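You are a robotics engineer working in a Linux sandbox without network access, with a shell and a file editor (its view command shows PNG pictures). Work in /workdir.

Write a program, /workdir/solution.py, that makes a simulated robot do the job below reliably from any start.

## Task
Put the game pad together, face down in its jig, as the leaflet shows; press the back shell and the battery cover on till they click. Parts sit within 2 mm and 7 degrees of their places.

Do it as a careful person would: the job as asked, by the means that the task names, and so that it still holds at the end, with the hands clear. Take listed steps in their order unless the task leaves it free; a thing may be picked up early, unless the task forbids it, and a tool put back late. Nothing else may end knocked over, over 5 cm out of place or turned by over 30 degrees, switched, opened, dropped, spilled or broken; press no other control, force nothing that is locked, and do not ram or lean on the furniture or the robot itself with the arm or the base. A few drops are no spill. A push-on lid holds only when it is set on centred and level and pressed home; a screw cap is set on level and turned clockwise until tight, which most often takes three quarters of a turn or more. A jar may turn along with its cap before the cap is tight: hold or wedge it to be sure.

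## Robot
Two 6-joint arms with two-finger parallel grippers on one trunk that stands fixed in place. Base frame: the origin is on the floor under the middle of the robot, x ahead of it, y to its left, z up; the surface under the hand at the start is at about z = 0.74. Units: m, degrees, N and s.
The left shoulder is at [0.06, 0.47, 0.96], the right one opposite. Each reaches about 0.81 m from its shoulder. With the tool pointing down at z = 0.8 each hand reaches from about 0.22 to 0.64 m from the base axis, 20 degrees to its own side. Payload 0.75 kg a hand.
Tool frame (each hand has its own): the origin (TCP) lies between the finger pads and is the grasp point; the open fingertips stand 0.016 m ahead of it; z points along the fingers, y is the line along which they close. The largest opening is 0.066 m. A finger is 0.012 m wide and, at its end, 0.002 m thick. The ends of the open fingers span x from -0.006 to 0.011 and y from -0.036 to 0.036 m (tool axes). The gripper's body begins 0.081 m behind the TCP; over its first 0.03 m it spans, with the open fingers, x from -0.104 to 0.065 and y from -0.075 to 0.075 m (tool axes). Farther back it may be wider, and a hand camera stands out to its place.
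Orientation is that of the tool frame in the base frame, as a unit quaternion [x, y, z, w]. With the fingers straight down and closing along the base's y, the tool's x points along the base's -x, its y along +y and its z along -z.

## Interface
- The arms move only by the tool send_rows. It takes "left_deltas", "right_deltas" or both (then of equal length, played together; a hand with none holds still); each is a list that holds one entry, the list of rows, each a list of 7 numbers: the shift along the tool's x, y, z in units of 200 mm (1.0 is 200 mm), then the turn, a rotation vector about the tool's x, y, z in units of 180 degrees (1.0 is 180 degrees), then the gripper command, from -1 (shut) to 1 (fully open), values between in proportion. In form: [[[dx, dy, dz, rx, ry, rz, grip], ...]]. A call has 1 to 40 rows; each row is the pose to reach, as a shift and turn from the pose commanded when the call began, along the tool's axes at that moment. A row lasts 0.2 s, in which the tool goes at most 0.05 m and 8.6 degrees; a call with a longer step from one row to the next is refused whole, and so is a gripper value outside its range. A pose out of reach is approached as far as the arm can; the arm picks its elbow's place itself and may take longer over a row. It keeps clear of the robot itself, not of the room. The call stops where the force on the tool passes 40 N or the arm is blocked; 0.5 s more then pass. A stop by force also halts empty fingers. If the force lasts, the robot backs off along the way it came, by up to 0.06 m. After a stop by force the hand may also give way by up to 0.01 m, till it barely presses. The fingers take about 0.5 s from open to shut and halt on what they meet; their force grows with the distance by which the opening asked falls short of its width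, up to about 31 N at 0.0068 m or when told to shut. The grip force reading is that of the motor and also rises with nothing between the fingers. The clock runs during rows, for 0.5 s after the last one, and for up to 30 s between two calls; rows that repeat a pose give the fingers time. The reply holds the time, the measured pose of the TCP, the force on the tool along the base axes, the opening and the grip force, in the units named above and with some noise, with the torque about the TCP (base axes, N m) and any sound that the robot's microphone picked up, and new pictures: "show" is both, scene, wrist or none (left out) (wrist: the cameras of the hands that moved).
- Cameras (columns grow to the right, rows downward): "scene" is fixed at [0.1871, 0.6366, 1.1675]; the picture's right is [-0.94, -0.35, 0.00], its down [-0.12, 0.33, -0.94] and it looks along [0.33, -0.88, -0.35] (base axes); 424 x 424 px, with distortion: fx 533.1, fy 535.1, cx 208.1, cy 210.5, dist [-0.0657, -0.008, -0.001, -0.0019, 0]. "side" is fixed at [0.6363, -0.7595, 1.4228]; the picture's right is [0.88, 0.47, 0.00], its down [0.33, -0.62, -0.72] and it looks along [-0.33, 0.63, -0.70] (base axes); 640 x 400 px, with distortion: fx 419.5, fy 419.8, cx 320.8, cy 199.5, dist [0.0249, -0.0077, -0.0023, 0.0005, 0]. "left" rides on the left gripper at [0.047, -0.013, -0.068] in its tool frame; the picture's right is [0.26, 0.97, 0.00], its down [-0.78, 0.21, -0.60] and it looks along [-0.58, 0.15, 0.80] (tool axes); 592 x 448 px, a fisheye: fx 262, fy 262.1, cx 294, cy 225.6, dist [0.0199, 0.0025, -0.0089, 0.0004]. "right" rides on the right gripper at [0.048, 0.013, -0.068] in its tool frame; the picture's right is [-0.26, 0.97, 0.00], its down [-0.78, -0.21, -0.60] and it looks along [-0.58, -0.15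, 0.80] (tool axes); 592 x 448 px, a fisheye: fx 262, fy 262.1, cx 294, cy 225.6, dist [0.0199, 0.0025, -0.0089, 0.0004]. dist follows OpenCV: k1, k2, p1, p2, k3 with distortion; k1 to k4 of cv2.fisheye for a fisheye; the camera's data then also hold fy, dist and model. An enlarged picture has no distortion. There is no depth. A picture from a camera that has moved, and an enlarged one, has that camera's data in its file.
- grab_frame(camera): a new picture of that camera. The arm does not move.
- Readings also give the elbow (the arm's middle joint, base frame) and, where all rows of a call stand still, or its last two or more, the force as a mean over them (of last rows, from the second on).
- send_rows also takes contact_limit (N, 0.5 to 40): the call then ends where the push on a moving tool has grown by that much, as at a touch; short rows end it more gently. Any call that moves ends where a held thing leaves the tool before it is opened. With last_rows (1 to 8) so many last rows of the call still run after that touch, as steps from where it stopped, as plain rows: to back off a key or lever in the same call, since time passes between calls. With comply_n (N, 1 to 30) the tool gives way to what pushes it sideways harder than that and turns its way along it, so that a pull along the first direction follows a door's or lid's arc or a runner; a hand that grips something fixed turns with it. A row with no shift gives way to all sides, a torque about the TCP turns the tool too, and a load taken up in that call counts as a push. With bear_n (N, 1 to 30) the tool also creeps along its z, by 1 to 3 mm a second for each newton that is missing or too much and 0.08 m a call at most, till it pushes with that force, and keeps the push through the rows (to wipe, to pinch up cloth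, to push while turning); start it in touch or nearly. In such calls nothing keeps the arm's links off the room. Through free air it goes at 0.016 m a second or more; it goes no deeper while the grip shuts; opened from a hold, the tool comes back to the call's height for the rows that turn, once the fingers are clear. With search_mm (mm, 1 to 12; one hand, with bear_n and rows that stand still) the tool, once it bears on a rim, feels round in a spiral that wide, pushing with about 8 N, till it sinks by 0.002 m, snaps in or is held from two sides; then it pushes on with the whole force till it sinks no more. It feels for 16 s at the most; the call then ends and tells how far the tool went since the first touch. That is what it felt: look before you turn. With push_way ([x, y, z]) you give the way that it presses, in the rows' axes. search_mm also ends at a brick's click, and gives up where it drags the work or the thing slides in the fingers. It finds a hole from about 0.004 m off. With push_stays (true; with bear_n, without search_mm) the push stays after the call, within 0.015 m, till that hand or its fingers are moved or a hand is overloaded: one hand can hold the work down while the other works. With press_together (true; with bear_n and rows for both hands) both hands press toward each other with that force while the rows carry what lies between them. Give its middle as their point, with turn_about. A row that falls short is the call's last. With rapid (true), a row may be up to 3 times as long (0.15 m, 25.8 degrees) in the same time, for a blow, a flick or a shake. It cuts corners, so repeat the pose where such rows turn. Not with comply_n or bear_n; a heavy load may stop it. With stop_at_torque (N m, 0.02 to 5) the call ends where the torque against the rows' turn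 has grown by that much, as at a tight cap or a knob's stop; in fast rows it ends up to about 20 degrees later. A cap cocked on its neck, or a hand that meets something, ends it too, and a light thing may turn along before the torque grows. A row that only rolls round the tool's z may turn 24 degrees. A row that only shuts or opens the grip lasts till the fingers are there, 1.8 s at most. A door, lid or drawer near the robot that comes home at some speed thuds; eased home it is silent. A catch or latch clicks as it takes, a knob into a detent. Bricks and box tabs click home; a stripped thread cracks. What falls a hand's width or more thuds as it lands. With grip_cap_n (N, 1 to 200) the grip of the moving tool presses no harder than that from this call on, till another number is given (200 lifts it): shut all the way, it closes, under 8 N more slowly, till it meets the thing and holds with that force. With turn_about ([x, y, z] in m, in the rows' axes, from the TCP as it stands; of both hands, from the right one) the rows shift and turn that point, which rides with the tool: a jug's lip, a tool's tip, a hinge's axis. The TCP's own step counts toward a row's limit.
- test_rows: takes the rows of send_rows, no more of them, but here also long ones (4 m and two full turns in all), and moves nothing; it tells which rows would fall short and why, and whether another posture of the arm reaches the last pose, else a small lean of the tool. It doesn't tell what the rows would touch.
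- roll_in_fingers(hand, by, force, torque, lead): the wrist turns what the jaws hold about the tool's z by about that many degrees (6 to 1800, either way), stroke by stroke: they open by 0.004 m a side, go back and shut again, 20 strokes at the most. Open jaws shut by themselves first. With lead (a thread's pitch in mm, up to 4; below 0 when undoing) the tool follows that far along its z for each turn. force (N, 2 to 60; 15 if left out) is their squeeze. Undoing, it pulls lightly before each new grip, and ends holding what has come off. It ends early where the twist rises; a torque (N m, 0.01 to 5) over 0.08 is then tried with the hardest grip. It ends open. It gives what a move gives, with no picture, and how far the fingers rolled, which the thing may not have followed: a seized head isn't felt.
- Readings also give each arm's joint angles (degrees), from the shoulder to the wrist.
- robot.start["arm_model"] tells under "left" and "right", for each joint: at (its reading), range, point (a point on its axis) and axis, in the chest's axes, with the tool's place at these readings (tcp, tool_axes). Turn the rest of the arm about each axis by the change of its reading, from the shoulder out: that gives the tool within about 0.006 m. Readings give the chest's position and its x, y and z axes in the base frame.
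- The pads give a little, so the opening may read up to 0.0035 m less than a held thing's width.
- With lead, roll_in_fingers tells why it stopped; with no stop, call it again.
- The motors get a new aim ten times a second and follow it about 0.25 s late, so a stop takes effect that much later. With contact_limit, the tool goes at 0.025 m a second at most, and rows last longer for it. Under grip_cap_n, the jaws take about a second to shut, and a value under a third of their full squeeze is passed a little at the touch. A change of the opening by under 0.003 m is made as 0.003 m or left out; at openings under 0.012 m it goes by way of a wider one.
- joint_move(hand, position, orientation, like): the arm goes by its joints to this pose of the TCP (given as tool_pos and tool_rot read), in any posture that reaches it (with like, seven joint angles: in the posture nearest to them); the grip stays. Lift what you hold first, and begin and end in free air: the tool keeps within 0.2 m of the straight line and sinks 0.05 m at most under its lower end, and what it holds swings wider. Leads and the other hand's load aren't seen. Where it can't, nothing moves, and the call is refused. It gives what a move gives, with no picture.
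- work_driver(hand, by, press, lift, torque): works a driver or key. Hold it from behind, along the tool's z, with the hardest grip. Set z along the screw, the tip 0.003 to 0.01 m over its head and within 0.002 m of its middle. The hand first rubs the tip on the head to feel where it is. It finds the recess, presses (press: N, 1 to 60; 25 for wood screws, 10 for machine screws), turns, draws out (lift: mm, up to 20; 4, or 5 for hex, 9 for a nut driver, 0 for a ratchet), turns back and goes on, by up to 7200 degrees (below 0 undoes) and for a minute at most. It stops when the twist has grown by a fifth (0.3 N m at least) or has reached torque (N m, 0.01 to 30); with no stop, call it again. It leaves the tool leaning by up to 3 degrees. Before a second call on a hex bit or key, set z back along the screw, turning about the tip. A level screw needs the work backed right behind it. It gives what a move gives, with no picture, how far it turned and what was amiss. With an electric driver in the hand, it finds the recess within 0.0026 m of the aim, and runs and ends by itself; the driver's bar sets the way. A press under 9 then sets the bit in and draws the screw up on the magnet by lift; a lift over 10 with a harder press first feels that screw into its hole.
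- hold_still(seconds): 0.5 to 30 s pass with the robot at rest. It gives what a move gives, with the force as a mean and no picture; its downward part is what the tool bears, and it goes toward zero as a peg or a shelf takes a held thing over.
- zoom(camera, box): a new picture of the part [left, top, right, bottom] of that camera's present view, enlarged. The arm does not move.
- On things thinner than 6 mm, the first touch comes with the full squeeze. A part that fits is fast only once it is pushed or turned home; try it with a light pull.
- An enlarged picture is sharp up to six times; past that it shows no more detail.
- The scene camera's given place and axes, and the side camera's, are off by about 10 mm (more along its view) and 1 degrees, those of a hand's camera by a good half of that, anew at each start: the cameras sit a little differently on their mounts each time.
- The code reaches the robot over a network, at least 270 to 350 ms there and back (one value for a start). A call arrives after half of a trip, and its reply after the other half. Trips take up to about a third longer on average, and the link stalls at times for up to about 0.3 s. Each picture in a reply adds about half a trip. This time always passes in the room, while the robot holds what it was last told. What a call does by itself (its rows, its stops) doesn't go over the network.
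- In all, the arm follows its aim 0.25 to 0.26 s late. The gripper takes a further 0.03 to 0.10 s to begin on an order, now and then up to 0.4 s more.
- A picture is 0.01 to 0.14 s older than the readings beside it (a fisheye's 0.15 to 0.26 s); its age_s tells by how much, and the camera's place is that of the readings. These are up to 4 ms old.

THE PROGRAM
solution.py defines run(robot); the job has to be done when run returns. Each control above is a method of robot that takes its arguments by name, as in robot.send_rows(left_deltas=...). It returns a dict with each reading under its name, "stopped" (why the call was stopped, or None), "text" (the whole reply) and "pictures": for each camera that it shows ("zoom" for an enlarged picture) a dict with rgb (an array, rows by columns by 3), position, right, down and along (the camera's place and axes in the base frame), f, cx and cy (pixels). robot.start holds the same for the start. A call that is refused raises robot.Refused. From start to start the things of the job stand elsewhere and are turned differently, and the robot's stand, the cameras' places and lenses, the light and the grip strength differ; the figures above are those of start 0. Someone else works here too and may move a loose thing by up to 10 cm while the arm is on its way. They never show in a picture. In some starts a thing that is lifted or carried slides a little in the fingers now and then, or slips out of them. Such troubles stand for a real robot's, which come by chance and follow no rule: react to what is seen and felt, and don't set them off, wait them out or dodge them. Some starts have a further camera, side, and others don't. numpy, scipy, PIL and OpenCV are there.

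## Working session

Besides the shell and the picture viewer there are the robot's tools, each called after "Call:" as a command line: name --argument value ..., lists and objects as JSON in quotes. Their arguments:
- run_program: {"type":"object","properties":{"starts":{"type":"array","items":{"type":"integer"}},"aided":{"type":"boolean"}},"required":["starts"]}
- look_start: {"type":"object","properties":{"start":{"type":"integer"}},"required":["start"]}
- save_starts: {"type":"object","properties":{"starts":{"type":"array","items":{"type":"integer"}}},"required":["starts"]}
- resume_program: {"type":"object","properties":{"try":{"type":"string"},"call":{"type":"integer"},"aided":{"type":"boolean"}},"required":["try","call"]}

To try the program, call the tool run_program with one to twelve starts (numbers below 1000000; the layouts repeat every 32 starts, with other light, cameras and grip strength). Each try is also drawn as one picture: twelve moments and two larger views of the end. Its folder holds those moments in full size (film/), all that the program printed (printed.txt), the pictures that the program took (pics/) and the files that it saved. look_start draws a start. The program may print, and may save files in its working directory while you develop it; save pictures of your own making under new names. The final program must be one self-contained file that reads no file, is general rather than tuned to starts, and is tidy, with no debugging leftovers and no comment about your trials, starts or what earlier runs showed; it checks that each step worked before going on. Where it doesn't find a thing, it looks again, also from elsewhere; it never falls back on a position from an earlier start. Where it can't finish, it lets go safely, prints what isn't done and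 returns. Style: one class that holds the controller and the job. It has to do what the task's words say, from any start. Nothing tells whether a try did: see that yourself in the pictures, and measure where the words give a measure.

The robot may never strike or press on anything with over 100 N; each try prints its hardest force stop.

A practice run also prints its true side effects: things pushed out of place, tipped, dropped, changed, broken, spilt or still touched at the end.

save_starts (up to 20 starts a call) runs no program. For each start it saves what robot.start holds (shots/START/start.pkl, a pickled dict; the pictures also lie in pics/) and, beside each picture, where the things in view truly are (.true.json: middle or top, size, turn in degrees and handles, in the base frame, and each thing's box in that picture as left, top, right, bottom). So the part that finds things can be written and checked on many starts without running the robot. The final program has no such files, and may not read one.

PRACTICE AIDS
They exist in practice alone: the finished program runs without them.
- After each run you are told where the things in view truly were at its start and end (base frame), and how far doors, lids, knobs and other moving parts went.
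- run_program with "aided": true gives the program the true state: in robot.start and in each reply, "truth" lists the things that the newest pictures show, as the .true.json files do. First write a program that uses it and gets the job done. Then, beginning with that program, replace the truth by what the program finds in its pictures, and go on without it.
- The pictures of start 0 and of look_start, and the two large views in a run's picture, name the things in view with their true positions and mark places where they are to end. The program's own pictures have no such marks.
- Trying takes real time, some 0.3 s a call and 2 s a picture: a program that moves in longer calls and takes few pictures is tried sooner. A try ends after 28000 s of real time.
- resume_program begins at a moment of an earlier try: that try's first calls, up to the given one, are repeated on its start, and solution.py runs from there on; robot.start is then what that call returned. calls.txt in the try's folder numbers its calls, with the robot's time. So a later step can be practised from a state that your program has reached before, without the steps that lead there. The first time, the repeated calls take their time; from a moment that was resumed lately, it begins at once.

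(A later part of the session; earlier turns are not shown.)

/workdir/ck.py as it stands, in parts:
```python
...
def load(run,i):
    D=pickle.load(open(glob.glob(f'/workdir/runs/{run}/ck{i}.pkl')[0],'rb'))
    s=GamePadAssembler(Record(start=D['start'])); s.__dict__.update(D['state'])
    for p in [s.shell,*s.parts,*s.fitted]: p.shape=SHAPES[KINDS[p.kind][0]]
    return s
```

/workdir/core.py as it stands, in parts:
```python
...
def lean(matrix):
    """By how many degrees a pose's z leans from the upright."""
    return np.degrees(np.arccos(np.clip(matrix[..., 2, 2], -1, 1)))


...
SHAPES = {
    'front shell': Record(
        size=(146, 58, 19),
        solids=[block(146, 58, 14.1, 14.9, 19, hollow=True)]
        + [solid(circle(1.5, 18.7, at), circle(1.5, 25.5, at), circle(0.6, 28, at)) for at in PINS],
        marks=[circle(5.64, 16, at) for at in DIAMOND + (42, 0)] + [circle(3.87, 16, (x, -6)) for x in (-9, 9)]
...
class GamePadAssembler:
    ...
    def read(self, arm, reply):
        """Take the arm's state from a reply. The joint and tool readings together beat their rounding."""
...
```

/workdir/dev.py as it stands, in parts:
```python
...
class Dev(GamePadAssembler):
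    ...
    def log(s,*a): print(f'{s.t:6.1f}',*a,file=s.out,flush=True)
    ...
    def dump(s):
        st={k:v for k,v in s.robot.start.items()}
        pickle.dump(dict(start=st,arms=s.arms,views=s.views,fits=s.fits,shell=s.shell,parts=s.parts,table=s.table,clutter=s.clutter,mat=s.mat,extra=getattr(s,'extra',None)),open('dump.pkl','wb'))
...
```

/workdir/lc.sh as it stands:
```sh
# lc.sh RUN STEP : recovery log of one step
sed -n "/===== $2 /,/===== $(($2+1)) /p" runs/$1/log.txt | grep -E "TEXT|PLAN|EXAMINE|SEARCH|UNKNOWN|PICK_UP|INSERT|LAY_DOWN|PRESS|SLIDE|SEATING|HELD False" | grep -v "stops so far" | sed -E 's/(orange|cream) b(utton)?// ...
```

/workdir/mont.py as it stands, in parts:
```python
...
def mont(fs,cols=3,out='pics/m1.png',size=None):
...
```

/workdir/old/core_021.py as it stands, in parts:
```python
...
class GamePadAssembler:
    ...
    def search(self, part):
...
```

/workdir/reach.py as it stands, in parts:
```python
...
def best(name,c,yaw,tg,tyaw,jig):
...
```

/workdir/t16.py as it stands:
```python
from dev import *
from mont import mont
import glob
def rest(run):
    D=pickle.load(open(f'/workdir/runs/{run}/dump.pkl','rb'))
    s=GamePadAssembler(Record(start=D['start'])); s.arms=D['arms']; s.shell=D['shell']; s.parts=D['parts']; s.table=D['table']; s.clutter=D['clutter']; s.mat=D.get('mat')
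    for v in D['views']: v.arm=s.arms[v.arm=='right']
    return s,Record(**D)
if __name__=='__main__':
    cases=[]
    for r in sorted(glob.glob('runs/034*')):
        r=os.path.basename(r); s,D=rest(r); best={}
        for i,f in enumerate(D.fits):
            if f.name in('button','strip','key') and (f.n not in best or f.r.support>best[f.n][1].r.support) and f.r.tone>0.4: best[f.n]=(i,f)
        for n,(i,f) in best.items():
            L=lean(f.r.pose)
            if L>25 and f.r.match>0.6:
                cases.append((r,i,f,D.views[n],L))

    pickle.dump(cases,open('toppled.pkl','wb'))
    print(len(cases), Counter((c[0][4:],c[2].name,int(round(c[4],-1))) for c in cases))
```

```bash
cd /workdir && sh lc.sh 063_start431 1 2500; sed -n "/===== 1 /,\$p" runs/063_start431/log.txt | tail -30 | cut -c1-220
```

```text
 PLAN [447 -424 741 y68 t0] right c2.6 w32 l6 tilt10; SP F [441 -422 744 y-107 t75] 0.35 -68; EX F [447 -424 741 y68 t0]; UP; UP [ 389 -386 741]0.7; PLAN [388 -385 741 y68 t0] right c2.7 w32 l6 tilt5; SP T [388 -388 752 y-111 t178] 0.92 194; EX T [388 -388 752 y-111 t178]; PLAN [388 -388 752 y-111 t178] right c57 w32 lNone tilt159 spare [353 -286 749 y29 t109]; PICK_UP T; LAY_DOWN; SP F [355 -291 745 y28 t76] 0.72 94; SP T [350 -282 739 y27 t2] 0.86 163; EX T [350 -282 739 y27 t2]; PLAN [350 -282 739 y27 t2] right c3.5 w32 l6 tilt10; PICK_UP F; PLAN [350 -282 739 y27 t2] right c3.5 w32 l6 tilt10; SP T [353 -287 739 y28 t1] 0.85 145; EX T [353 -287 739 y28 t1]; PLAN [353 -287 739 y28 t1] right c3.6 w32 l6 tilt10; PICK_UP F; PLAN [353 -287 739 y28 t1] right c3.6 w32 l6 tilt10; SP T [355 -291 744 y29 t76] 0.88 171; EX T [353 -287 740 y28 t2]; PLAN [353 -287 740 y28 t2] right c3.6 w32 l6 tilt10; SLIDE_CLEAR F [353 -287 740 y28 t2]; PICK_UP F; PLAN [353 -287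 740 y28 t2] right c3.6 w32 l6 tilt10; SP T [354 -287 740 y29 t1] 0.9 172; EX T [353 -287 739 y28 t2]; PLAN [353 -287 739 y28 t2] right c3.6 w32 l6 tilt10; SLIDE_CLEAR F [353 -287 739 y28 t2]; PICK_UP F; PLAN [353 -287 739 y28 t2] right c3.6 w32 l6 tilt10; SP T [355 -291 744 y28 t76] 0.87 165; EX T [353 -286 739 y28 t2]; PLAN [353 -286 739 y28 t2] right c3.6 w32 l6 tilt10; SLIDE_CLEAR F [353 -286 739 y28 t2]; PICK_UP F; PLAN [353 -286 739 y28 t2] right c3.6 w32 l6 tilt10; SP T [355 -291 744 y28 t76] 0.89 174; EX T [353 -287 739 y28 t2]; PLAN [353 -287 739 y28 t2] right c3.6 w32 l6 tilt10; SLIDE_CLEAR F [353 -287 739 y28 t2]; PICK_UP F; PLAN [353 -287 739 y28 t2] right c3.6 w32 l6 tilt10; SP T [353 -287 740 y29 t1] 0.87 159; EX T [353 -287 740 y28 t2]; PLAN [353 -287 740 y28 t2] right c3.6 w32 l6 tilt10; SLIDE_CLEAR F [353 -287 740 y28 t2]; PICK_UP F; PLAN [353 -287 740 y28 t2] right c3.6 w32 l6 tilt10; SP T [355 -291 744 y28 t76] 0.89 173; EX T [353 -286 740 y28 t2]; PLAN [353 -286 740 y28 t2] right c3.6 w32 l6 tilt10; SLIDE_CLEAR F [353 -286 740 y28 t2]; PICK_UP F; PLAN [353 -286 740 y28 t2] right c3.6 w32 l6 tilt10; SP T [355 -291 744 y29 t76] 0.87 166; EX T [353 -286 740 y29 t2]; PLAN [353 -286 740 y29 t2] right c3.6 w32 l6 tilt10; SLIDE_CLEAR F [353 -286 740 y29 t2]; PICK_UP F; PLAN [353 -286 740 y29 t2] right c3.6 w32 l6 tilt10; SP T [355 -291 744 y28 t76] 0.88 168; EX T [353 -286 739 y29 t2]; PLAN [353 -286 739 y29 t2] right c3.6 w32 l6 tilt10; SLIDE_CLEAR F [353 -286 739 y29 t2]; PICK_UP F; PLAN [353 

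 429.0 fit279 v66 strip m0.36 t0.37 d [-4.25  0.66 -0.12] [0.54 0.42 1.89]
 429.0 SEARCH_POSE True [353.8 -287.2 739.9 y-151.3 t2.2] 0.87 153
 429.0 EXAMINE True [353.9 -287.6 739.8 y29.5 t2.0]
 429.0 PLAN start strip [353.9 -287.6 739.8 y29.5 t2.0] right c3.6 w32 l6 tilt10 off [0. 4.] 
 429.0 SLIDE_CLEAR False [353.9 -287.6 739.8 y29.5 t2.0]
 434.3   mv r [ 352. -284.  755.] err [-0.06 -0.86  0.64] [-0.19  0.09  0.05] F [2.3, 1.0, -1.1] rch 352
 434.3 fit280 v67 strip m0.61 t0.88 d [-0.23 -0.04  0.95] [ 0.21 -0.02  0.26]
 434.3 PICK_UP False
 434.3 PLAN start strip [353.9 -287.6 739.8 y29.5 t2.0] right c3.6 w32 l6 tilt10 off [0. 4.] 
 437.5   mv r [ 352. -284.  790.] err [0.88 0.6  0.88] [ 0.47  0.02 -0.11] F [0.3, -0.4, -2.0] rch 354
 437.5 fit281 v68 strip m0.88 t0.76 d [0.11 0.14 0.21] [0.2  0.03 0.03]
 437.5 fit282 v68 strip m0.89 t0.77 d [ 0.18  0.41 -1.77] [ 0.49  0.54 -0.43]
 437.5 fit283 v68 strip m0.32 t0.26 d [ 1.59  0.54 -1.39] [-0.03 -0.44 -2.08]
 437.5 fit284 v68 strip m0.88 t0.77 d [-0.21 -0.39 -1.78] [-0.33 -0.47 -0.48]
 437.5 fit285 v68 strip m0.32 t0.25 d [-0.18 -0.02 -0.22] [-0.04 -0.04 -1.49]
 437.5 fit286 v68 strip m0.86 t1.00 d [-0.67 -0.07  0.9 ] [-0.97  0.68  0.18]
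 437.5 fit287 v68 strip m0.25 t0.24 d [-0.24  0.13  0.36] [-0.44  3.49 -1.08]
 437.5 fit288 v68 strip m0.72 t0.64 d [-0.42 -0.19 -3.8 ] [ 1.67  0.82 -0.09]
 437.5 fit289 v68 strip m0.29 t0.26 d [ 0.14 -0.35  0.1 ] [-1.88 -0.85 -0.37]
 437.5 fit290 v68 strip m0.77 t0.73 d [-0.04  0.56 -0.65] [ 2.4  -0.07  0.28]
 437.5 fit291 v68 strip m0.34 t0.20 d [ 0.1  -0.06 -0.09] [ 0.73 -0.41 -1.15]
 437.5 fit292 v68 strip m0.75 t0.73 d [ 0.03 -0.57 -0.72] [-2.36  0.24  0.18]
 437.5 fit293 v68 strip m0.34 t0.20 d [-0.23 -0.35  0.42] [-0.93  0.02  2.4 ]
 437.5 SEARCH_POSE True [354.0 -286.9 739.4 y29.1 t0.7] 0.89 168
 437.5 EXAMINE True [353.9 -287.5 740.0 y29.5 t1.9]
 437.5 PLAN start strip [353.9 -287.5 740.0 y29.5 t1.9] right c3.6 w32 l6 tilt10 off [0. 4.] 
 437.5 SLIDE_CLEAR False [353.9 -287.5 740.0 y29.5 t1.9]
 442.9   mv r [ 352. -284.  756.] err [-0.08 -0.01  0.84] [-0.1  -0.07 -0.11] F [1.7, 0.4, -0.6] rch 352
 442.9 fit294 v69 strip m0.62 t0.88 d [0.17 0.22 0.39] [ 0.01 -0.13  0.27]
 442.9 PICK_UP False
```

```bash
cd /workdir && sh lc.sh 063_start418 6 2500; echo; sh lc.sh 063_start467 8 2500; echo; sh lc.sh 063_start467 9 2000
```

```text
 PLAN [473 144 754 y-82 t0] left c5.7 w44 l-2 tilt30; EX T [473 145 754 y6 t0]; PLAN [473 145 754 y6 t0] left c5.6 w44 l-2 tilt30; PICK_UP T; TEXT dropped [-75 1 42 y22 t0]; PLAN [476 31 755 y-67 t0] left c19 w44 l-2 tilt20 spare [330 40 740 y-90 t0]; SP F [476 31 762 y21 t30] 0.58 78; EX F [476 31 755 y-67 t0]; UP [477 68 741]0.5; PLAN [477 68 740 y-45 t0] left c23 w44 l0 tilt20 spare [330 40 740 y-90 t0]; SP T [474 68 744 y137 t6] 0.97 478; EX T [474 68 744 y137 t6]; PLAN none [474 68 744 y137 t6]; PRESS left 4; SLIDE_CLEAR T [414 83 740 y137 t0]; PLAN [414 83 740 y137 t0] left c9.1 w44 l0 tilt25; SP F [414 84 740 y-42 t0] 0.26 -248;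 EX F [414 83 740 y137 t0]; UP [474 68 741]0.7; PLAN [474 67 740 y-45 t0] left c24 w44 l0 tilt10 spare [310 60 740 y-90 t0]; SP T [473 69 744 y135 t6] 0.96 474; EX T [473 69 744 y135 t6]; PLAN none [473 69 744 y135 t6]; PRESS left 4; SLIDE_CLEAR T [413 84 740 y135 t0]; PLAN [413 84 740 y135 t0] left c9.2 w44 l0 tilt25; SP F [413 84 740 y135 t0] 0.32 -184; EX F [413 84 740 y135 t0]; UP [474 69 741]0.7; PLAN [474 68 740 y-45 t0] left c24 w44 l0 tilt15 spare [310 60 740 y-90 t0]; SP T [473 69 744 y135 t6] 0.98 488; EX T [473 69 744 y135 t6]; PLAN none [473 69 744 y135 t6]; PRESS left 4; SLIDE_CLEAR T [413 84 740 y135 t0]; PLAN [413 84 740 y135 t0] left c9.2 w44 l0 tilt25; SP F [414 84 741 y46 t0] 0.41 -90; EX F [413 84 740 y135 t0]; UP [475 68 741]0.7; PLAN [475 67 740 y-45 t0] left c24 w44 l0 tilt10 spare [310 60 740 y-90 t0]; SP T [474 69 744 y135 t6] 0.97 480; EX T [474 69 744 y135 t6]; PLAN none [474 69 744 y135 t6]; PRESS left 4; SLIDE_CLEAR T [414 84 740 y135 t0]; PLAN [414 84 740 y135 t0] left c9.2 w44 l0 tilt25; SP F [415 83 740 y-44 t0] 0.34 -166; EX F [414 84 740 y135 t0]; UP [476 68 741]0.7; PLAN [476 67 740 y-45 t0] left c24 w44 l0 tilt10 spare [310 60 740 y-90 t0]; SP T [473 69 744 y134 t6] 0.96 472; EX T [473 69 744 y134 t6]; PLAN none [473 69 744 y134 t6]; PRESS left 4; SLIDE_CLEAR T [413 84 740 y134 t0]; PLAN [413 84 740 y134 t0] left c9.2 w44 l0 tilt25; SP F [414 84 740 y-45 t0] 0.32 -180; EX F [413 84 740 y134 t0]; UP [475 68 741]0.7; PLAN [475 67 740 y-45 t0] left c24 w44 l0 tilt10 spare [310 60 740 y-90 t0]; SP T [473 69 744 y134 t6] 0.98 484; EX T [473 69 744 y134 t6]; PLAN none [473 69 744 y134 t6]; PRESS left 4; SLIDE_CLEAR T [413 84 740 y134 t0]; PLAN [413 84 740 y134 t0] left c9.2 w44 l0 tilt25; SP F [413 84 740 y-135 t0] 0.28 -222; EX F [413 84 740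 y134 t0]; UP [473 69 741]0.7; PLAN [473 68 740 y-45 t0]


 PLAN board [498 282 753 y-82 t0] left c4.0 w46 l-2 tilt20; EX T [499 282 754 y-82 t0]; PLAN board [499 282 754 y-82 t0] left c4.0 w46 l-2 tilt20; PICK_UP T; TEXT dropped board [-177 13 32 y5 t0]; PLAN board [497 230 751 y-84 t0] left c4.1 w46 l-2 tilt20; SP F [506 231 752 y-82 t7] 0.79 150; SP T [504 245 754 y97 t0] 0.86 186; EX T [504 245 754 y97 t0]; PLAN board [504 245 754 y97 t0] left c8.0 w46 l-2 tilt15; PICK_UP T; INSERT T; SEATING T [-0 -0.24 1 0.16 0.69 0.39]; PRESS left None; SEATING F; PLAN board [484 52 764 y-89 t0] left c4.7 w46 l-2 tilt25; SP T [484 50 766 y-90 t3] 0.89 197; EX T [484 50 766 y-90 t3]; PLAN board [484 50 766 y-90 t3] left c4.5 w46 l-2 tilt30; PICK_UP T; INSERT T; SEATING T [ 1 -0.12 1 -0.68 1 -0.38]; PRESS left None; SEATING F; PLAN board [484 51 765 y-90 t1] left c4.7 w46 l-2 tilt25; SP T [484 50 766 y-90 t3] 0.87 188; EX T [484 50 765 y-90 t1]; PLAN board [484 50 765 y-90 t1] left c4.8 w46 l-2 tilt25; PICK_UP T; INSERT T; SEATING T [ 0.93 -0.15 2 -1 1 -0.16]; PRESS left None; SEATING F; PLAN board [484 51 766 y-90 t2] left c4.7 w46 l-2 tilt25; SP T [484 52 766 y-90 t6] 0.92 212; EX T [484 52 766 y-90 t6]; PLAN board [484 52 766 y-90 t6] left c5.2 w46 l-2 tilt30; PICK_UP T; INSERT T; SEATING T [ 0.51 0.24 -0.26 -1 -0.71 -0.49];


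 PLAN [563 -96 740 y64 t0] right c10 w58 l6 tilt40; SP F [567 -87 743 y-19 t6] 0.65 247; EX F [563 -96 740 y64 t0]; UP back she[ 587 -113 740]1.3; PLAN [586 -113 740 y-85 t0] right c19 w58 l6 tilt40; SP T [587 -112 741 y-84 t0] 0.94 717; EX T [587 -112 741 y-85 t0]; PLAN [587 -112 741 y-85 t0] right c19 w58 l6 tilt40; PICK_UP T; TEXT dropped [9 6 40 y0 t0]; PLAN [490 44 764 y-89 t0] left c3.0 w58 l6 tilt25; SP F [487 44 765 y90 t2] 0.77 427; EX F [490 44 764 y-89 t0]; UP back she[530 -20 740]1.5; PLAN [529 -20 740 y85 t0] right c10 w58 l6 tilt40; SP T [524 -9 753 y-94 t26] 0.92 690; EX T [524 -9 753 y-94 t26]; PLAN [524 -9 753 y-94 t26] right c35 w58 l6 tilt50 spare [370 -60 740 y-75 t0]; PICK_UP T; LAY_DOWN; PLAN [370 -60 740 y-75 t0] left c2.1 w58 l6 tilt25; SP T [372 -60 739 y-75 t0] 0.95 731; EX T [372 -60 739 y-75 t0]; PLAN [372 -60 739 y-75 t0] left c2.1 w58 l6 tilt25; PICK_UP F; PLAN [372 -60 739 y-75 t0] left c2.1 w58 l6 tilt25; SP F [372 -59 739 y-74 t1] 0.64 235; EX F [372 -60 739 y-75 t0]; UP back she[ 421 -135 740]1.4; PLAN [421 -134 740 y-72 t0] left c8.5 w58 l6 tilt40; SP T [421 -135 739 y-72 t0] 0.94 715; EX T [422 -135 739 y-72 t0]; PLAN [422 -135 739 y-72 t0] left c8.6 w58 l6 tilt40; PICK_UP T; INSERT F; LAY_DOWN; PLAN [370 20 740 y-60 t0] left c2.0 w58 l6 tilt25; EX T [368 20 739 y-60 t0]; PLAN [368 20 739 y-60 t0] left c2.0 w58 l6 tilt25; PICK_UP T; INSERT F; LAY_DOWN; PLAN [370 40 740 y-75 t0] left c2.0 w58 l6 tilt25; EX T [370 36 739 y-74 t0]; PLAN [370 36 739 y-74 t0] left c2.0 w58 l6 tilt25; PICK_UP T; INSERT F; LAY_DOWN; PLAN [370 40 740 y-75 t0] left c2.0 w58 l6 tilt25; EX T [370 39 739 y-75 t0]; PLAN [370 39 739 y-75 t0] left c2.0 w58 l6 tilt25; PICK_UP T; INSERT F; LAY_DOWN; PLAN [370 40 740 y-75 t0] left c2.0 w58 l6 tilt25; EX T [369 39 739 y-74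 t0]; PLAN [369 39 739 y-74 t0] left c2.0 w58 l6 tilt25; PICK_UP T; INSERT F; LAY_DOWN; PLAN [370 40 740 y-75 t0] left c2.0 w58 l6 tilt25; EX T [369 40 740 y-75 t0]; PLAN [369 40 740 y-75 t0] left 
```

```bash
cd /workdir && cat mont.py | head -30; sed -n "/===== 1 /,\$p" runs/063_start431/log.txt | head -75 | grep -E "fit|PICK|HELD|SET_GRIP" | cut -c1-120 | awk '{print $2,$3,$5,$6}' | tr '\n' ';'; echo; sed -n "/===== 8 /,/===== 9 /p" runs/063_start467/log.txt | grep -E "fit.*board|SEARCH|PICK|HELD|SEATING" | awk '{print $2,$3,$5}' | tr '\n' ';' | cut -c1-2500
```

```text
import sys,glob
from PIL import Image, ImageDraw
def mont(fs,cols=3,out='pics/m1.png',size=None):
    ims=[Image.open(f).convert('RGB') if isinstance(f,str) else Image.fromarray(f) for f in fs]
    if size: ims=[i.resize((size,int(i.height*size/i.width)),Image.LANCZOS) for i in ims]
    w=max(i.width for i in ims);h=max(i.height for i in ims)
    W=Image.new('RGB',(w*min(cols,len(ims)),h*((len(ims)+cols-1)//cols)))
    for i,im in enumerate(ims):
        if isinstance(fs[i],str): ImageDraw.Draw(im).text((3,3),fs[i].split('/')[-1][:-4],fill=(255,0,255))
        W.paste(im,((i%cols)*w,(i//cols)*h))
    W.save(out)
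if __name__=='__main__':
    run,cols,size=sys.argv[1],int(sys.argv[2]),int(sys.argv[3])
    fs=[]
    for n in sys.argv[4:]:
        a,_,b=n.partition('-')
        for k in range(int(a),int(b or a)+1): fs+=sorted(glob.glob(f'runs/{run}*/pics/{k:03d}_*.png'))
    mont(fs,cols,size=size or None)
fit32 v30 m0.22 t0.00;fit33 v30 m0.23 t0.00;fit34 v30 m0.11 t0.00;fit35 v30 m0.24 t0.00;fit36 v30 m0.11 t0.00;fit37 v30 m0.28 t0.00;fit38 v30 m0.19 t0.00;fit39 v30 m0.35 t0.00;fit40 v30 m0.20 t0.00;fit41 v30 m0.27 t0.00;fit42 v30 m0.18 t0.00;fit43 v30 m0.22 t0.00;fit44 v30 m0.20 t0.00;fit45 v36 m0.75 t0.91;fit46 v36 m0.76 t0.93;fit47 v36 m0.25 t0.26;fit48 v36 m0.76 t0.95;fit49 v36 m0.25 t0.27;fit50 v36 m0.62 t0.97;fit51 v36 m0.20 t0.17;fit52 v36 m0.48 t0.94;fit53 v36 m0.23 t0.18;fit54 v36 m0.91 t1.00;fit55 v36 m0.22 t0.17;fit56 v36 m0.92 t1.00;fit57 v36 m0.21 t0.18;fit58 v37 m0.83 t1.00;SET_GRIP 0 30.900000000000002 20.3;fit59 v38 m0.87 t1.00;fit60 v38 m0.83 t1.00;fit61 v38 m0.82 t1.00;fit62 v38 m0.76 t1.00;fit63 v38 m0.74 t1.00;fit64 v38 m0.76 t0.99;fit65 v38 m0.70 t1.00;HELD True chg [;PICK_UP True  ;fit66 v39 m0.86 t1.00;fit67 v39 m0.85 t1.00;fit68 v39 m0.82 t1.00;fit69 v39 m0.74 t1.00;fit70 v39 m0.82 t1.00;fit71 v39 m0.72 t0.93;fit72 v39 m0.70 t1.00;HELD True chg [-0.01;fit73 v40 m0.58 t0.94;fit74 v40 m0.66 t0.70;fit75 v40 m0.25 t0.25;fit76 v40 m0.67 t0.70;fit77 v40 m0.27 t0.35;
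fit133 v89 m1.00;fit134 v90 m1.00;fit135 v91 m0.99;HELD True chg;PICK_UP True ;fit136 v92 m0.79;fit137 v92 m0.78;fit138 v92 m0.75;fit139 v92 m0.79;fit140 v92 m0.77;fit141 v92 m0.75;fit142 v92 m0.63;fit143 v92 m0.76;fit144 v92 m0.65;fit145 v92 m0.79;fit146 v92 m0.72;fit147 v92 m0.77;fit148 v92 m0.67;fit149 v92 m0.76;fit150 v92 m0.69;fit151 v92 m0.76;fit152 v92 m0.70;fit153 v92 m0.72;fit154 v92 m0.78;fit155 v92 m0.75;fit156 v92 m0.78;fit157 v92 m0.77;fit158 v92 m0.74;fit159 v92 m0.75;fit160 v92 m0.80;fit161 v92 m0.74;fit162 v92 m0.79;fit163 v92 m0.75;fit164 v92 m0.81;fit165 v92 m0.75;fit166 v92 m0.78;fit167 v92 m0.78;fit168 v92 m0.75;fit169 v92 m0.80;SEARCH_POSE False 231.7;fit170 v93 m0.79;fit171 v93 m0.79;fit172 v93 m0.78;fit173 v93 m0.82;fit174 v93 m0.74;fit175 v93 m0.83;fit176 v93 m0.66;fit177 v93 m0.77;fit178 v93 m0.65;fit179 v93 m0.79;fit180 v93 m0.70;fit181 v93 m0.70;fit182 v93 m0.73;fit183 v93 m0.81;fit184 v93 m0.70;fit185 v93 m0.77;fit186 v93 m0.67;fit187 v93 m0.69;fit188 v93 m0.73;fit189 v93 m0.71;fit190 v93 m0.78;fit191 v93 m0.86;fit192 v93 m0.83;fit193 v93 m0.83;fit194 v93 m0.83;fit195 v93 m0.83;fit196 v93 m0.83;fit197 v93 m0.78;fit198 v93 m0.78;fit199 v93 m0.80;fit200 v93 m0.81;fit201 v93 m0.83;fit202 v93 m0.79;fit203 v93 m0.79;fit204 v93 m0.85;fit205 v93 m0.84;fit206 v93 m0.82;fit207 v93 m0.82;fit208 v93 m0.80;fit209 v93 m0.84;fit210 v93 m0.86;fit211 v93 m0.83;fit212 v93 m0.79;fit213 v93 m0.82;fit214 v93 m0.85;fit215 v93 m0.86;fit216 v93 m0.84;SEARCH_POSE True 245.4;fit217 v94 m0.83;fit218 v95 m0.81;fit219 v95 m0.76;fit220 v95 m0.76;fit221 v95 m0.74;fit222 v95 m0.71;fit223 v95 m0.80;fit224 v95 m0.67;HELD True chg;PICK_UP True ;fit225 v96 m0.88;fit226 v96 m0.87;fit227 v96 m0.86;fit228 v96 m0.76;fit229 v96 m0.78;fit230 v96 m0.76;fit231 v96 m0.71;HELD True chg;fit233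 v97 m0.90;HELD True chg;fit235 v98 m0.83;fit236 v98 m0.82;fit237 v98 m0.72;fit238 v98 m0.79;fit239 v98 m0.85;fit240 v98 m0.70;fit241 v98 m0.86;HELD True chg;fit243 v99 m0.83;fit244 v99 m0.84;SEATING True -0.24;fit246 v100 m0.92;fit247 v100 m0.88;SEATING False ;fit248 v101 m0.84;fit249 v101 m0.89;fit250 v101 m0.62;fit251 v101 m0.76;fit252 v101 m0.60;fit253 v101 m0.88;fit254 v101 m0.86;fit255 v101 m0.89;fit256 v101 m0.87;fit257 v101 m0.80;fit258 v101 m0.88;fit259 v101 m0.88;fit260 v101 m0.79;fit261 v101 m0.89;fit262 v101 m0.87;fit263 v101 m0.75;fit264 v101 m0.83;fit265 v101 m0.86;SEARCH_POSE True 50.9;fit266 v102 m0.77;fit267 v103 m0.80;fit268 v103 m0.79;fit269 v103 m0.79;fit270 v103 m0
```

```bash
cd /workdir && python - <<'EOF'
from mont import mont
a='runs/063_start431/f/%03d.jpg'; b='runs/063_start467/f/%03d.jpg'
mont([a%45,a%56,a%58,a%59,a%281,a%286,a%294,b%136,b%191,b%217,b%233,b%244],4,size=400)
EOF
```

```text
(no output)
```

View /workdir/pics/m1.png

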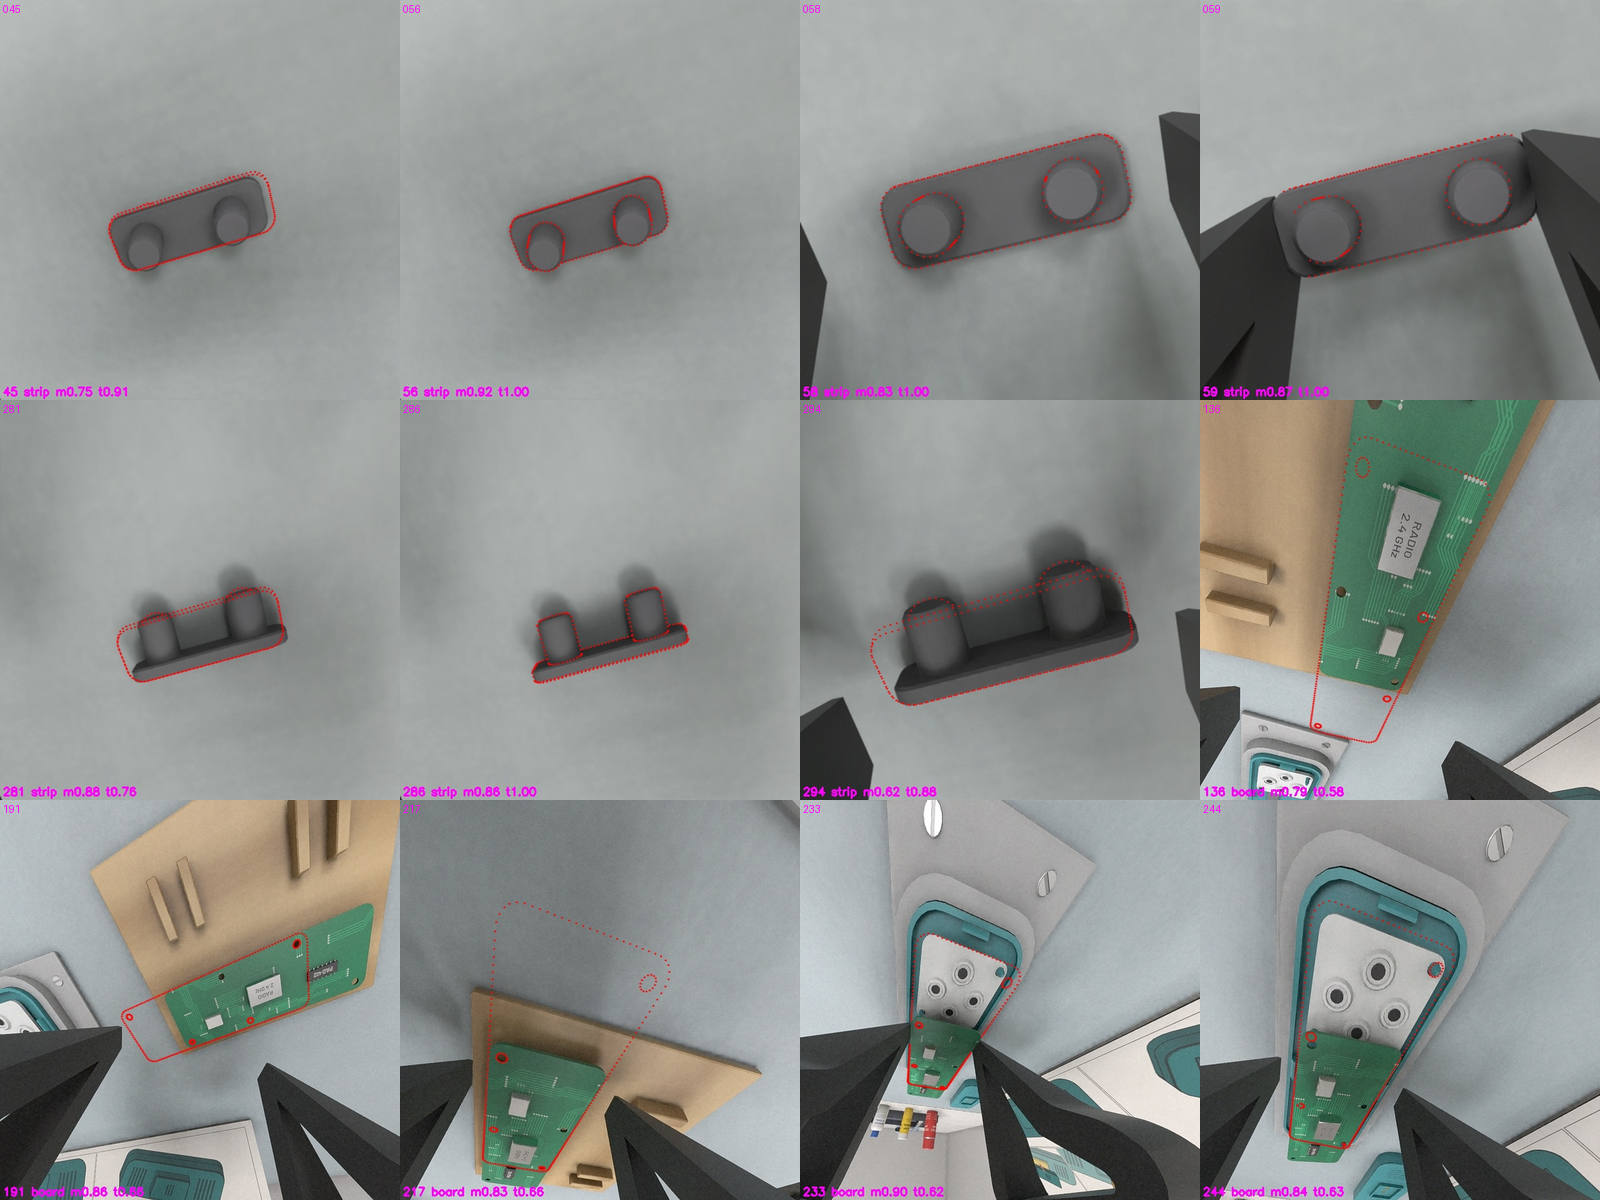

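```bash
cd /workdir && cat > t63.py <<'EOF'
import glob,re,numpy as np,collections
T=collections.defaultdict(list)
for f in sorted(glob.glob('runs/04*/log.txt')+glob.glob('runs/05*/log.txt')+glob.glob('runs/06*/log.txt')):
    step=None; best={}
    for l in open(f):
        if '=====' in l: step=l.split()[3]
        m=re.search(r'fit(\d+) v(\d+) (.*) m([\d.]+) t([\d.]+)',l)
        if m and step:
            k=(m[3] if m[3]!='button' else step,m[2]); r=(float(m[4]),float(m[5]),f[5:-8],m[1])
            if k not in best or r[0]>best[k][0]: best[k]=r
    for k,r in best.items():
        if r[0]>=0.92: T[k[0]].append(r)
for k,v in T.items():
    t=np.array([r[1] for r in v]); low=sorted(v,key=lambda r:r[1])[:4]
    print(k,len(v),np.percentile(t,[0.5,1,2,5,10,50]).round(2),[(r[2][:3]+r[2][9:],r[3],r[0],r[1]) for r in low])
EOF
python t63.py
```

```text
key 454 [0.24 0.28 0.31 0.43 0.48 1.  ] [('055269', '40', 0.94, 0.12), ('055264', '27', 0.94, 0.22), ('058365', '40', 0.92, 0.23), ('058368', '64', 0.98, 0.27)]
front shell 1182 [0.15 0.15 0.15 0.15 0.3  0.94] [('041162', '284', 0.97, 0.15), ('041165', '175', 0.96, 0.15), ('041167', '259', 0.97, 0.15), ('041169', '226', 0.96, 0.15)]
strip 601 [0.17 0.19 0.32 0.61 0.77 1.  ] [('045204', '52', 1.0, 0.09), ('045213', '45', 1.0, 0.12), ('041168', '116', 0.97, 0.13), ('045192', '52', 1.0, 0.17)]
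orange 1035 [0.82 0.88 0.92 0.97 0.99 1.  ] [('055257', '90', 0.99, 0.72), ('054240', '171', 0.96, 0.76), ('063467', '59', 1.0, 0.78), ('056300', '80', 0.96, 0.79)]
cream 988 [0.41 0.43 0.47 0.51 0.58 0.99] [('045195', '412', 0.99, 0.27), ('045207', '133', 0.99, 0.34), ('055272', '150', 0.99, 0.38), ('045207', '131', 0.97, 0.39)]
rubber 1318 [0.42 0.45 0.5  0.53 0.55 0.73] [('045193', '157', 0.93, 0.17), ('041169', '181', 0.99, 0.34), ('063467', '106', 0.99, 0.37), ('056289', '146', 0.95, 0.4)]
board 520 [0.72 0.82 0.83 0.84 0.85 0.93] [('063467', '471', 0.93, 0.29), ('063467', '246', 0.92, 0.34), ('063467', '491', 0.92, 0.65), ('063467', '455', 0.95, 0.77)]
back shell 855 [0.28 0.28 0.29 0.42 0.65 1.  ] [('041168', '299', 0.95, 0.24), ('056295', '241', 0.93, 0.26), ('056290', '273', 0.93, 0.27), ('058368', '234', 0.94, 0.27)]
battery 469 [0.59 0.59 0.6  0.7  0.8  1.  ] [('062423', '256', 1.0, 0.0), ('045195', '520', 0.99, 0.59), ('045204', '212', 0.95, 0.59), ('056293', '160', 0.95, 0.59)]
cover 469 [0.14 0.25 0.95 1.   1.   1.  ] [('045195', '966', 0.97, 0.0), ('045195', '645', 0.93, 0.02), ('045195', '1145', 0.94, 0.13), ('045195', '1050', 0.95, 0.15)]
```

```bash
cd /workdir && cat > t64.py <<'EOF'
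from t16 import *
import re,sys
rows=[]
for f in sorted(glob.glob('runs/04*/log.txt')+glob.glob('runs/05*/log.txt')+glob.glob('runs/06*/log.txt')):
    run=f.split('/')[1]; txt=open(f).read()
    if 'SEARCH_POSE True' not in txt or not os.path.exists(f'runs/{run}/dump.pkl'): continue
    try: D=pickle.load(open(f'runs/{run}/dump.pkl','rb'))
    except Exception: continue
    by={}
    for i,x in enumerate(D['fits']):
        if x.name not in('front shell','fingers'): by.setdefault((x.n,x.name),[]).append((i,x.r))
    for (n,name),L in by.items():
        L=[(i,r) for i,r in L if hasattr(r,'good')]
        if len(L)>=5 and any(r.fair for i,r in L): rows.append((run,n,name,[(i,r.good,r.fair,r.support,r.tone,r.match,r.pose) for i,r in L]))
    del D
pickle.dump(rows,open('search.pkl','wb')); print(len(rows))
EOF
timeout 570 python t64.py
```

```text
645
```

```bash
cd /workdir && cat > t65.py <<'EOF'
from dev import *
from mont import mont
rows=pickle.load(open('search.pkl','rb')); fs=[]; print(Counter(r[2] for r in rows))
for run,n,name,L in rows:
    a=max(L,key=lambda r:(r[1],r[2],r[3])); b=max(L,key=lambda r:(r[1],r[2],r[3]*r[4]))
    d=inv(a[6])@b[6]
    if a is not b and b[1] and (lean(d)>8 or norm(d[:3,3])>3 and norm((d@np.r_[0,0,SHAPES[name].size[2]/2,1])[:3]-(0,0,SHAPES[name].size[2]/2))>3):
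        print(run,name,a[0],b[0],[f's{r[3]:.0f} t{r[4]:.2f} m{r[5]:.2f}' for r in (a,b)],round(lean(d)))
        fs+=[f'runs/{run}/f/{r[0]:03d}.jpg' for r in (a,b)]
pickle.dump(fs,open('fs.pkl','wb'))
EOF
python t65.py
```

```text
Counter({'button': 170, 'back shell': 121, 'key': 100, 'board': 71, 'cover': 60, 'rubber': 55, 'strip': 44, 'battery': 24})
041_start162 key 68 66 ['s149 t0.43 m0.84', 's125 t0.66 m0.84'] 15
041_start167 board 239 241 ['s161 t0.50 m0.84', 's158 t0.69 m0.84'] 10
045_start195 cover 1171 1236 ['s246 t0.99 m0.86', 's246 t1.00 m0.84'] 3
054_start240 button 249 248 ['s43 t0.52 m0.93', 's28 t1.00 m0.86'] 18
063_start431 strip 128 133 ['s173 t0.82 m0.90', 's172 t1.00 m0.89'] 79
063_start431 strip 171 175 ['s159 t0.83 m0.87', 's159 t1.00 m0.86'] 78
063_start431 strip 282 286 ['s168 t0.77 m0.89', 's159 t1.00 m0.86'] 77
063_start467 board 249 254 ['s197 t0.65 m0.89', 's188 t0.74 m0.86'] 0
063_start467 board 376 371 ['s188 t0.65 m0.87', 's184 t0.74 m0.85'] 1
```

```bash
cd /workdir && python - <<'EOF'
from mont import mont
import pickle
fs=pickle.load(open('fs.pkl','rb'))
mont(fs[:8],4,size=350)
EOF
```

```text
Traceback (most recent call last):
  File "<stdin>", line 4, in <module>
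  File "/workdir/mont.py", line 4, in mont
    ims=[Image.open(f).convert('RGB') if isinstance(f,str) else Image.fromarray(f) for f in fs]
         ~~~~~~~~~~^^^
FileNotFoundError: [Errno 2] No such file or directory: 'runs/041_start162/f/068.jpg'
```

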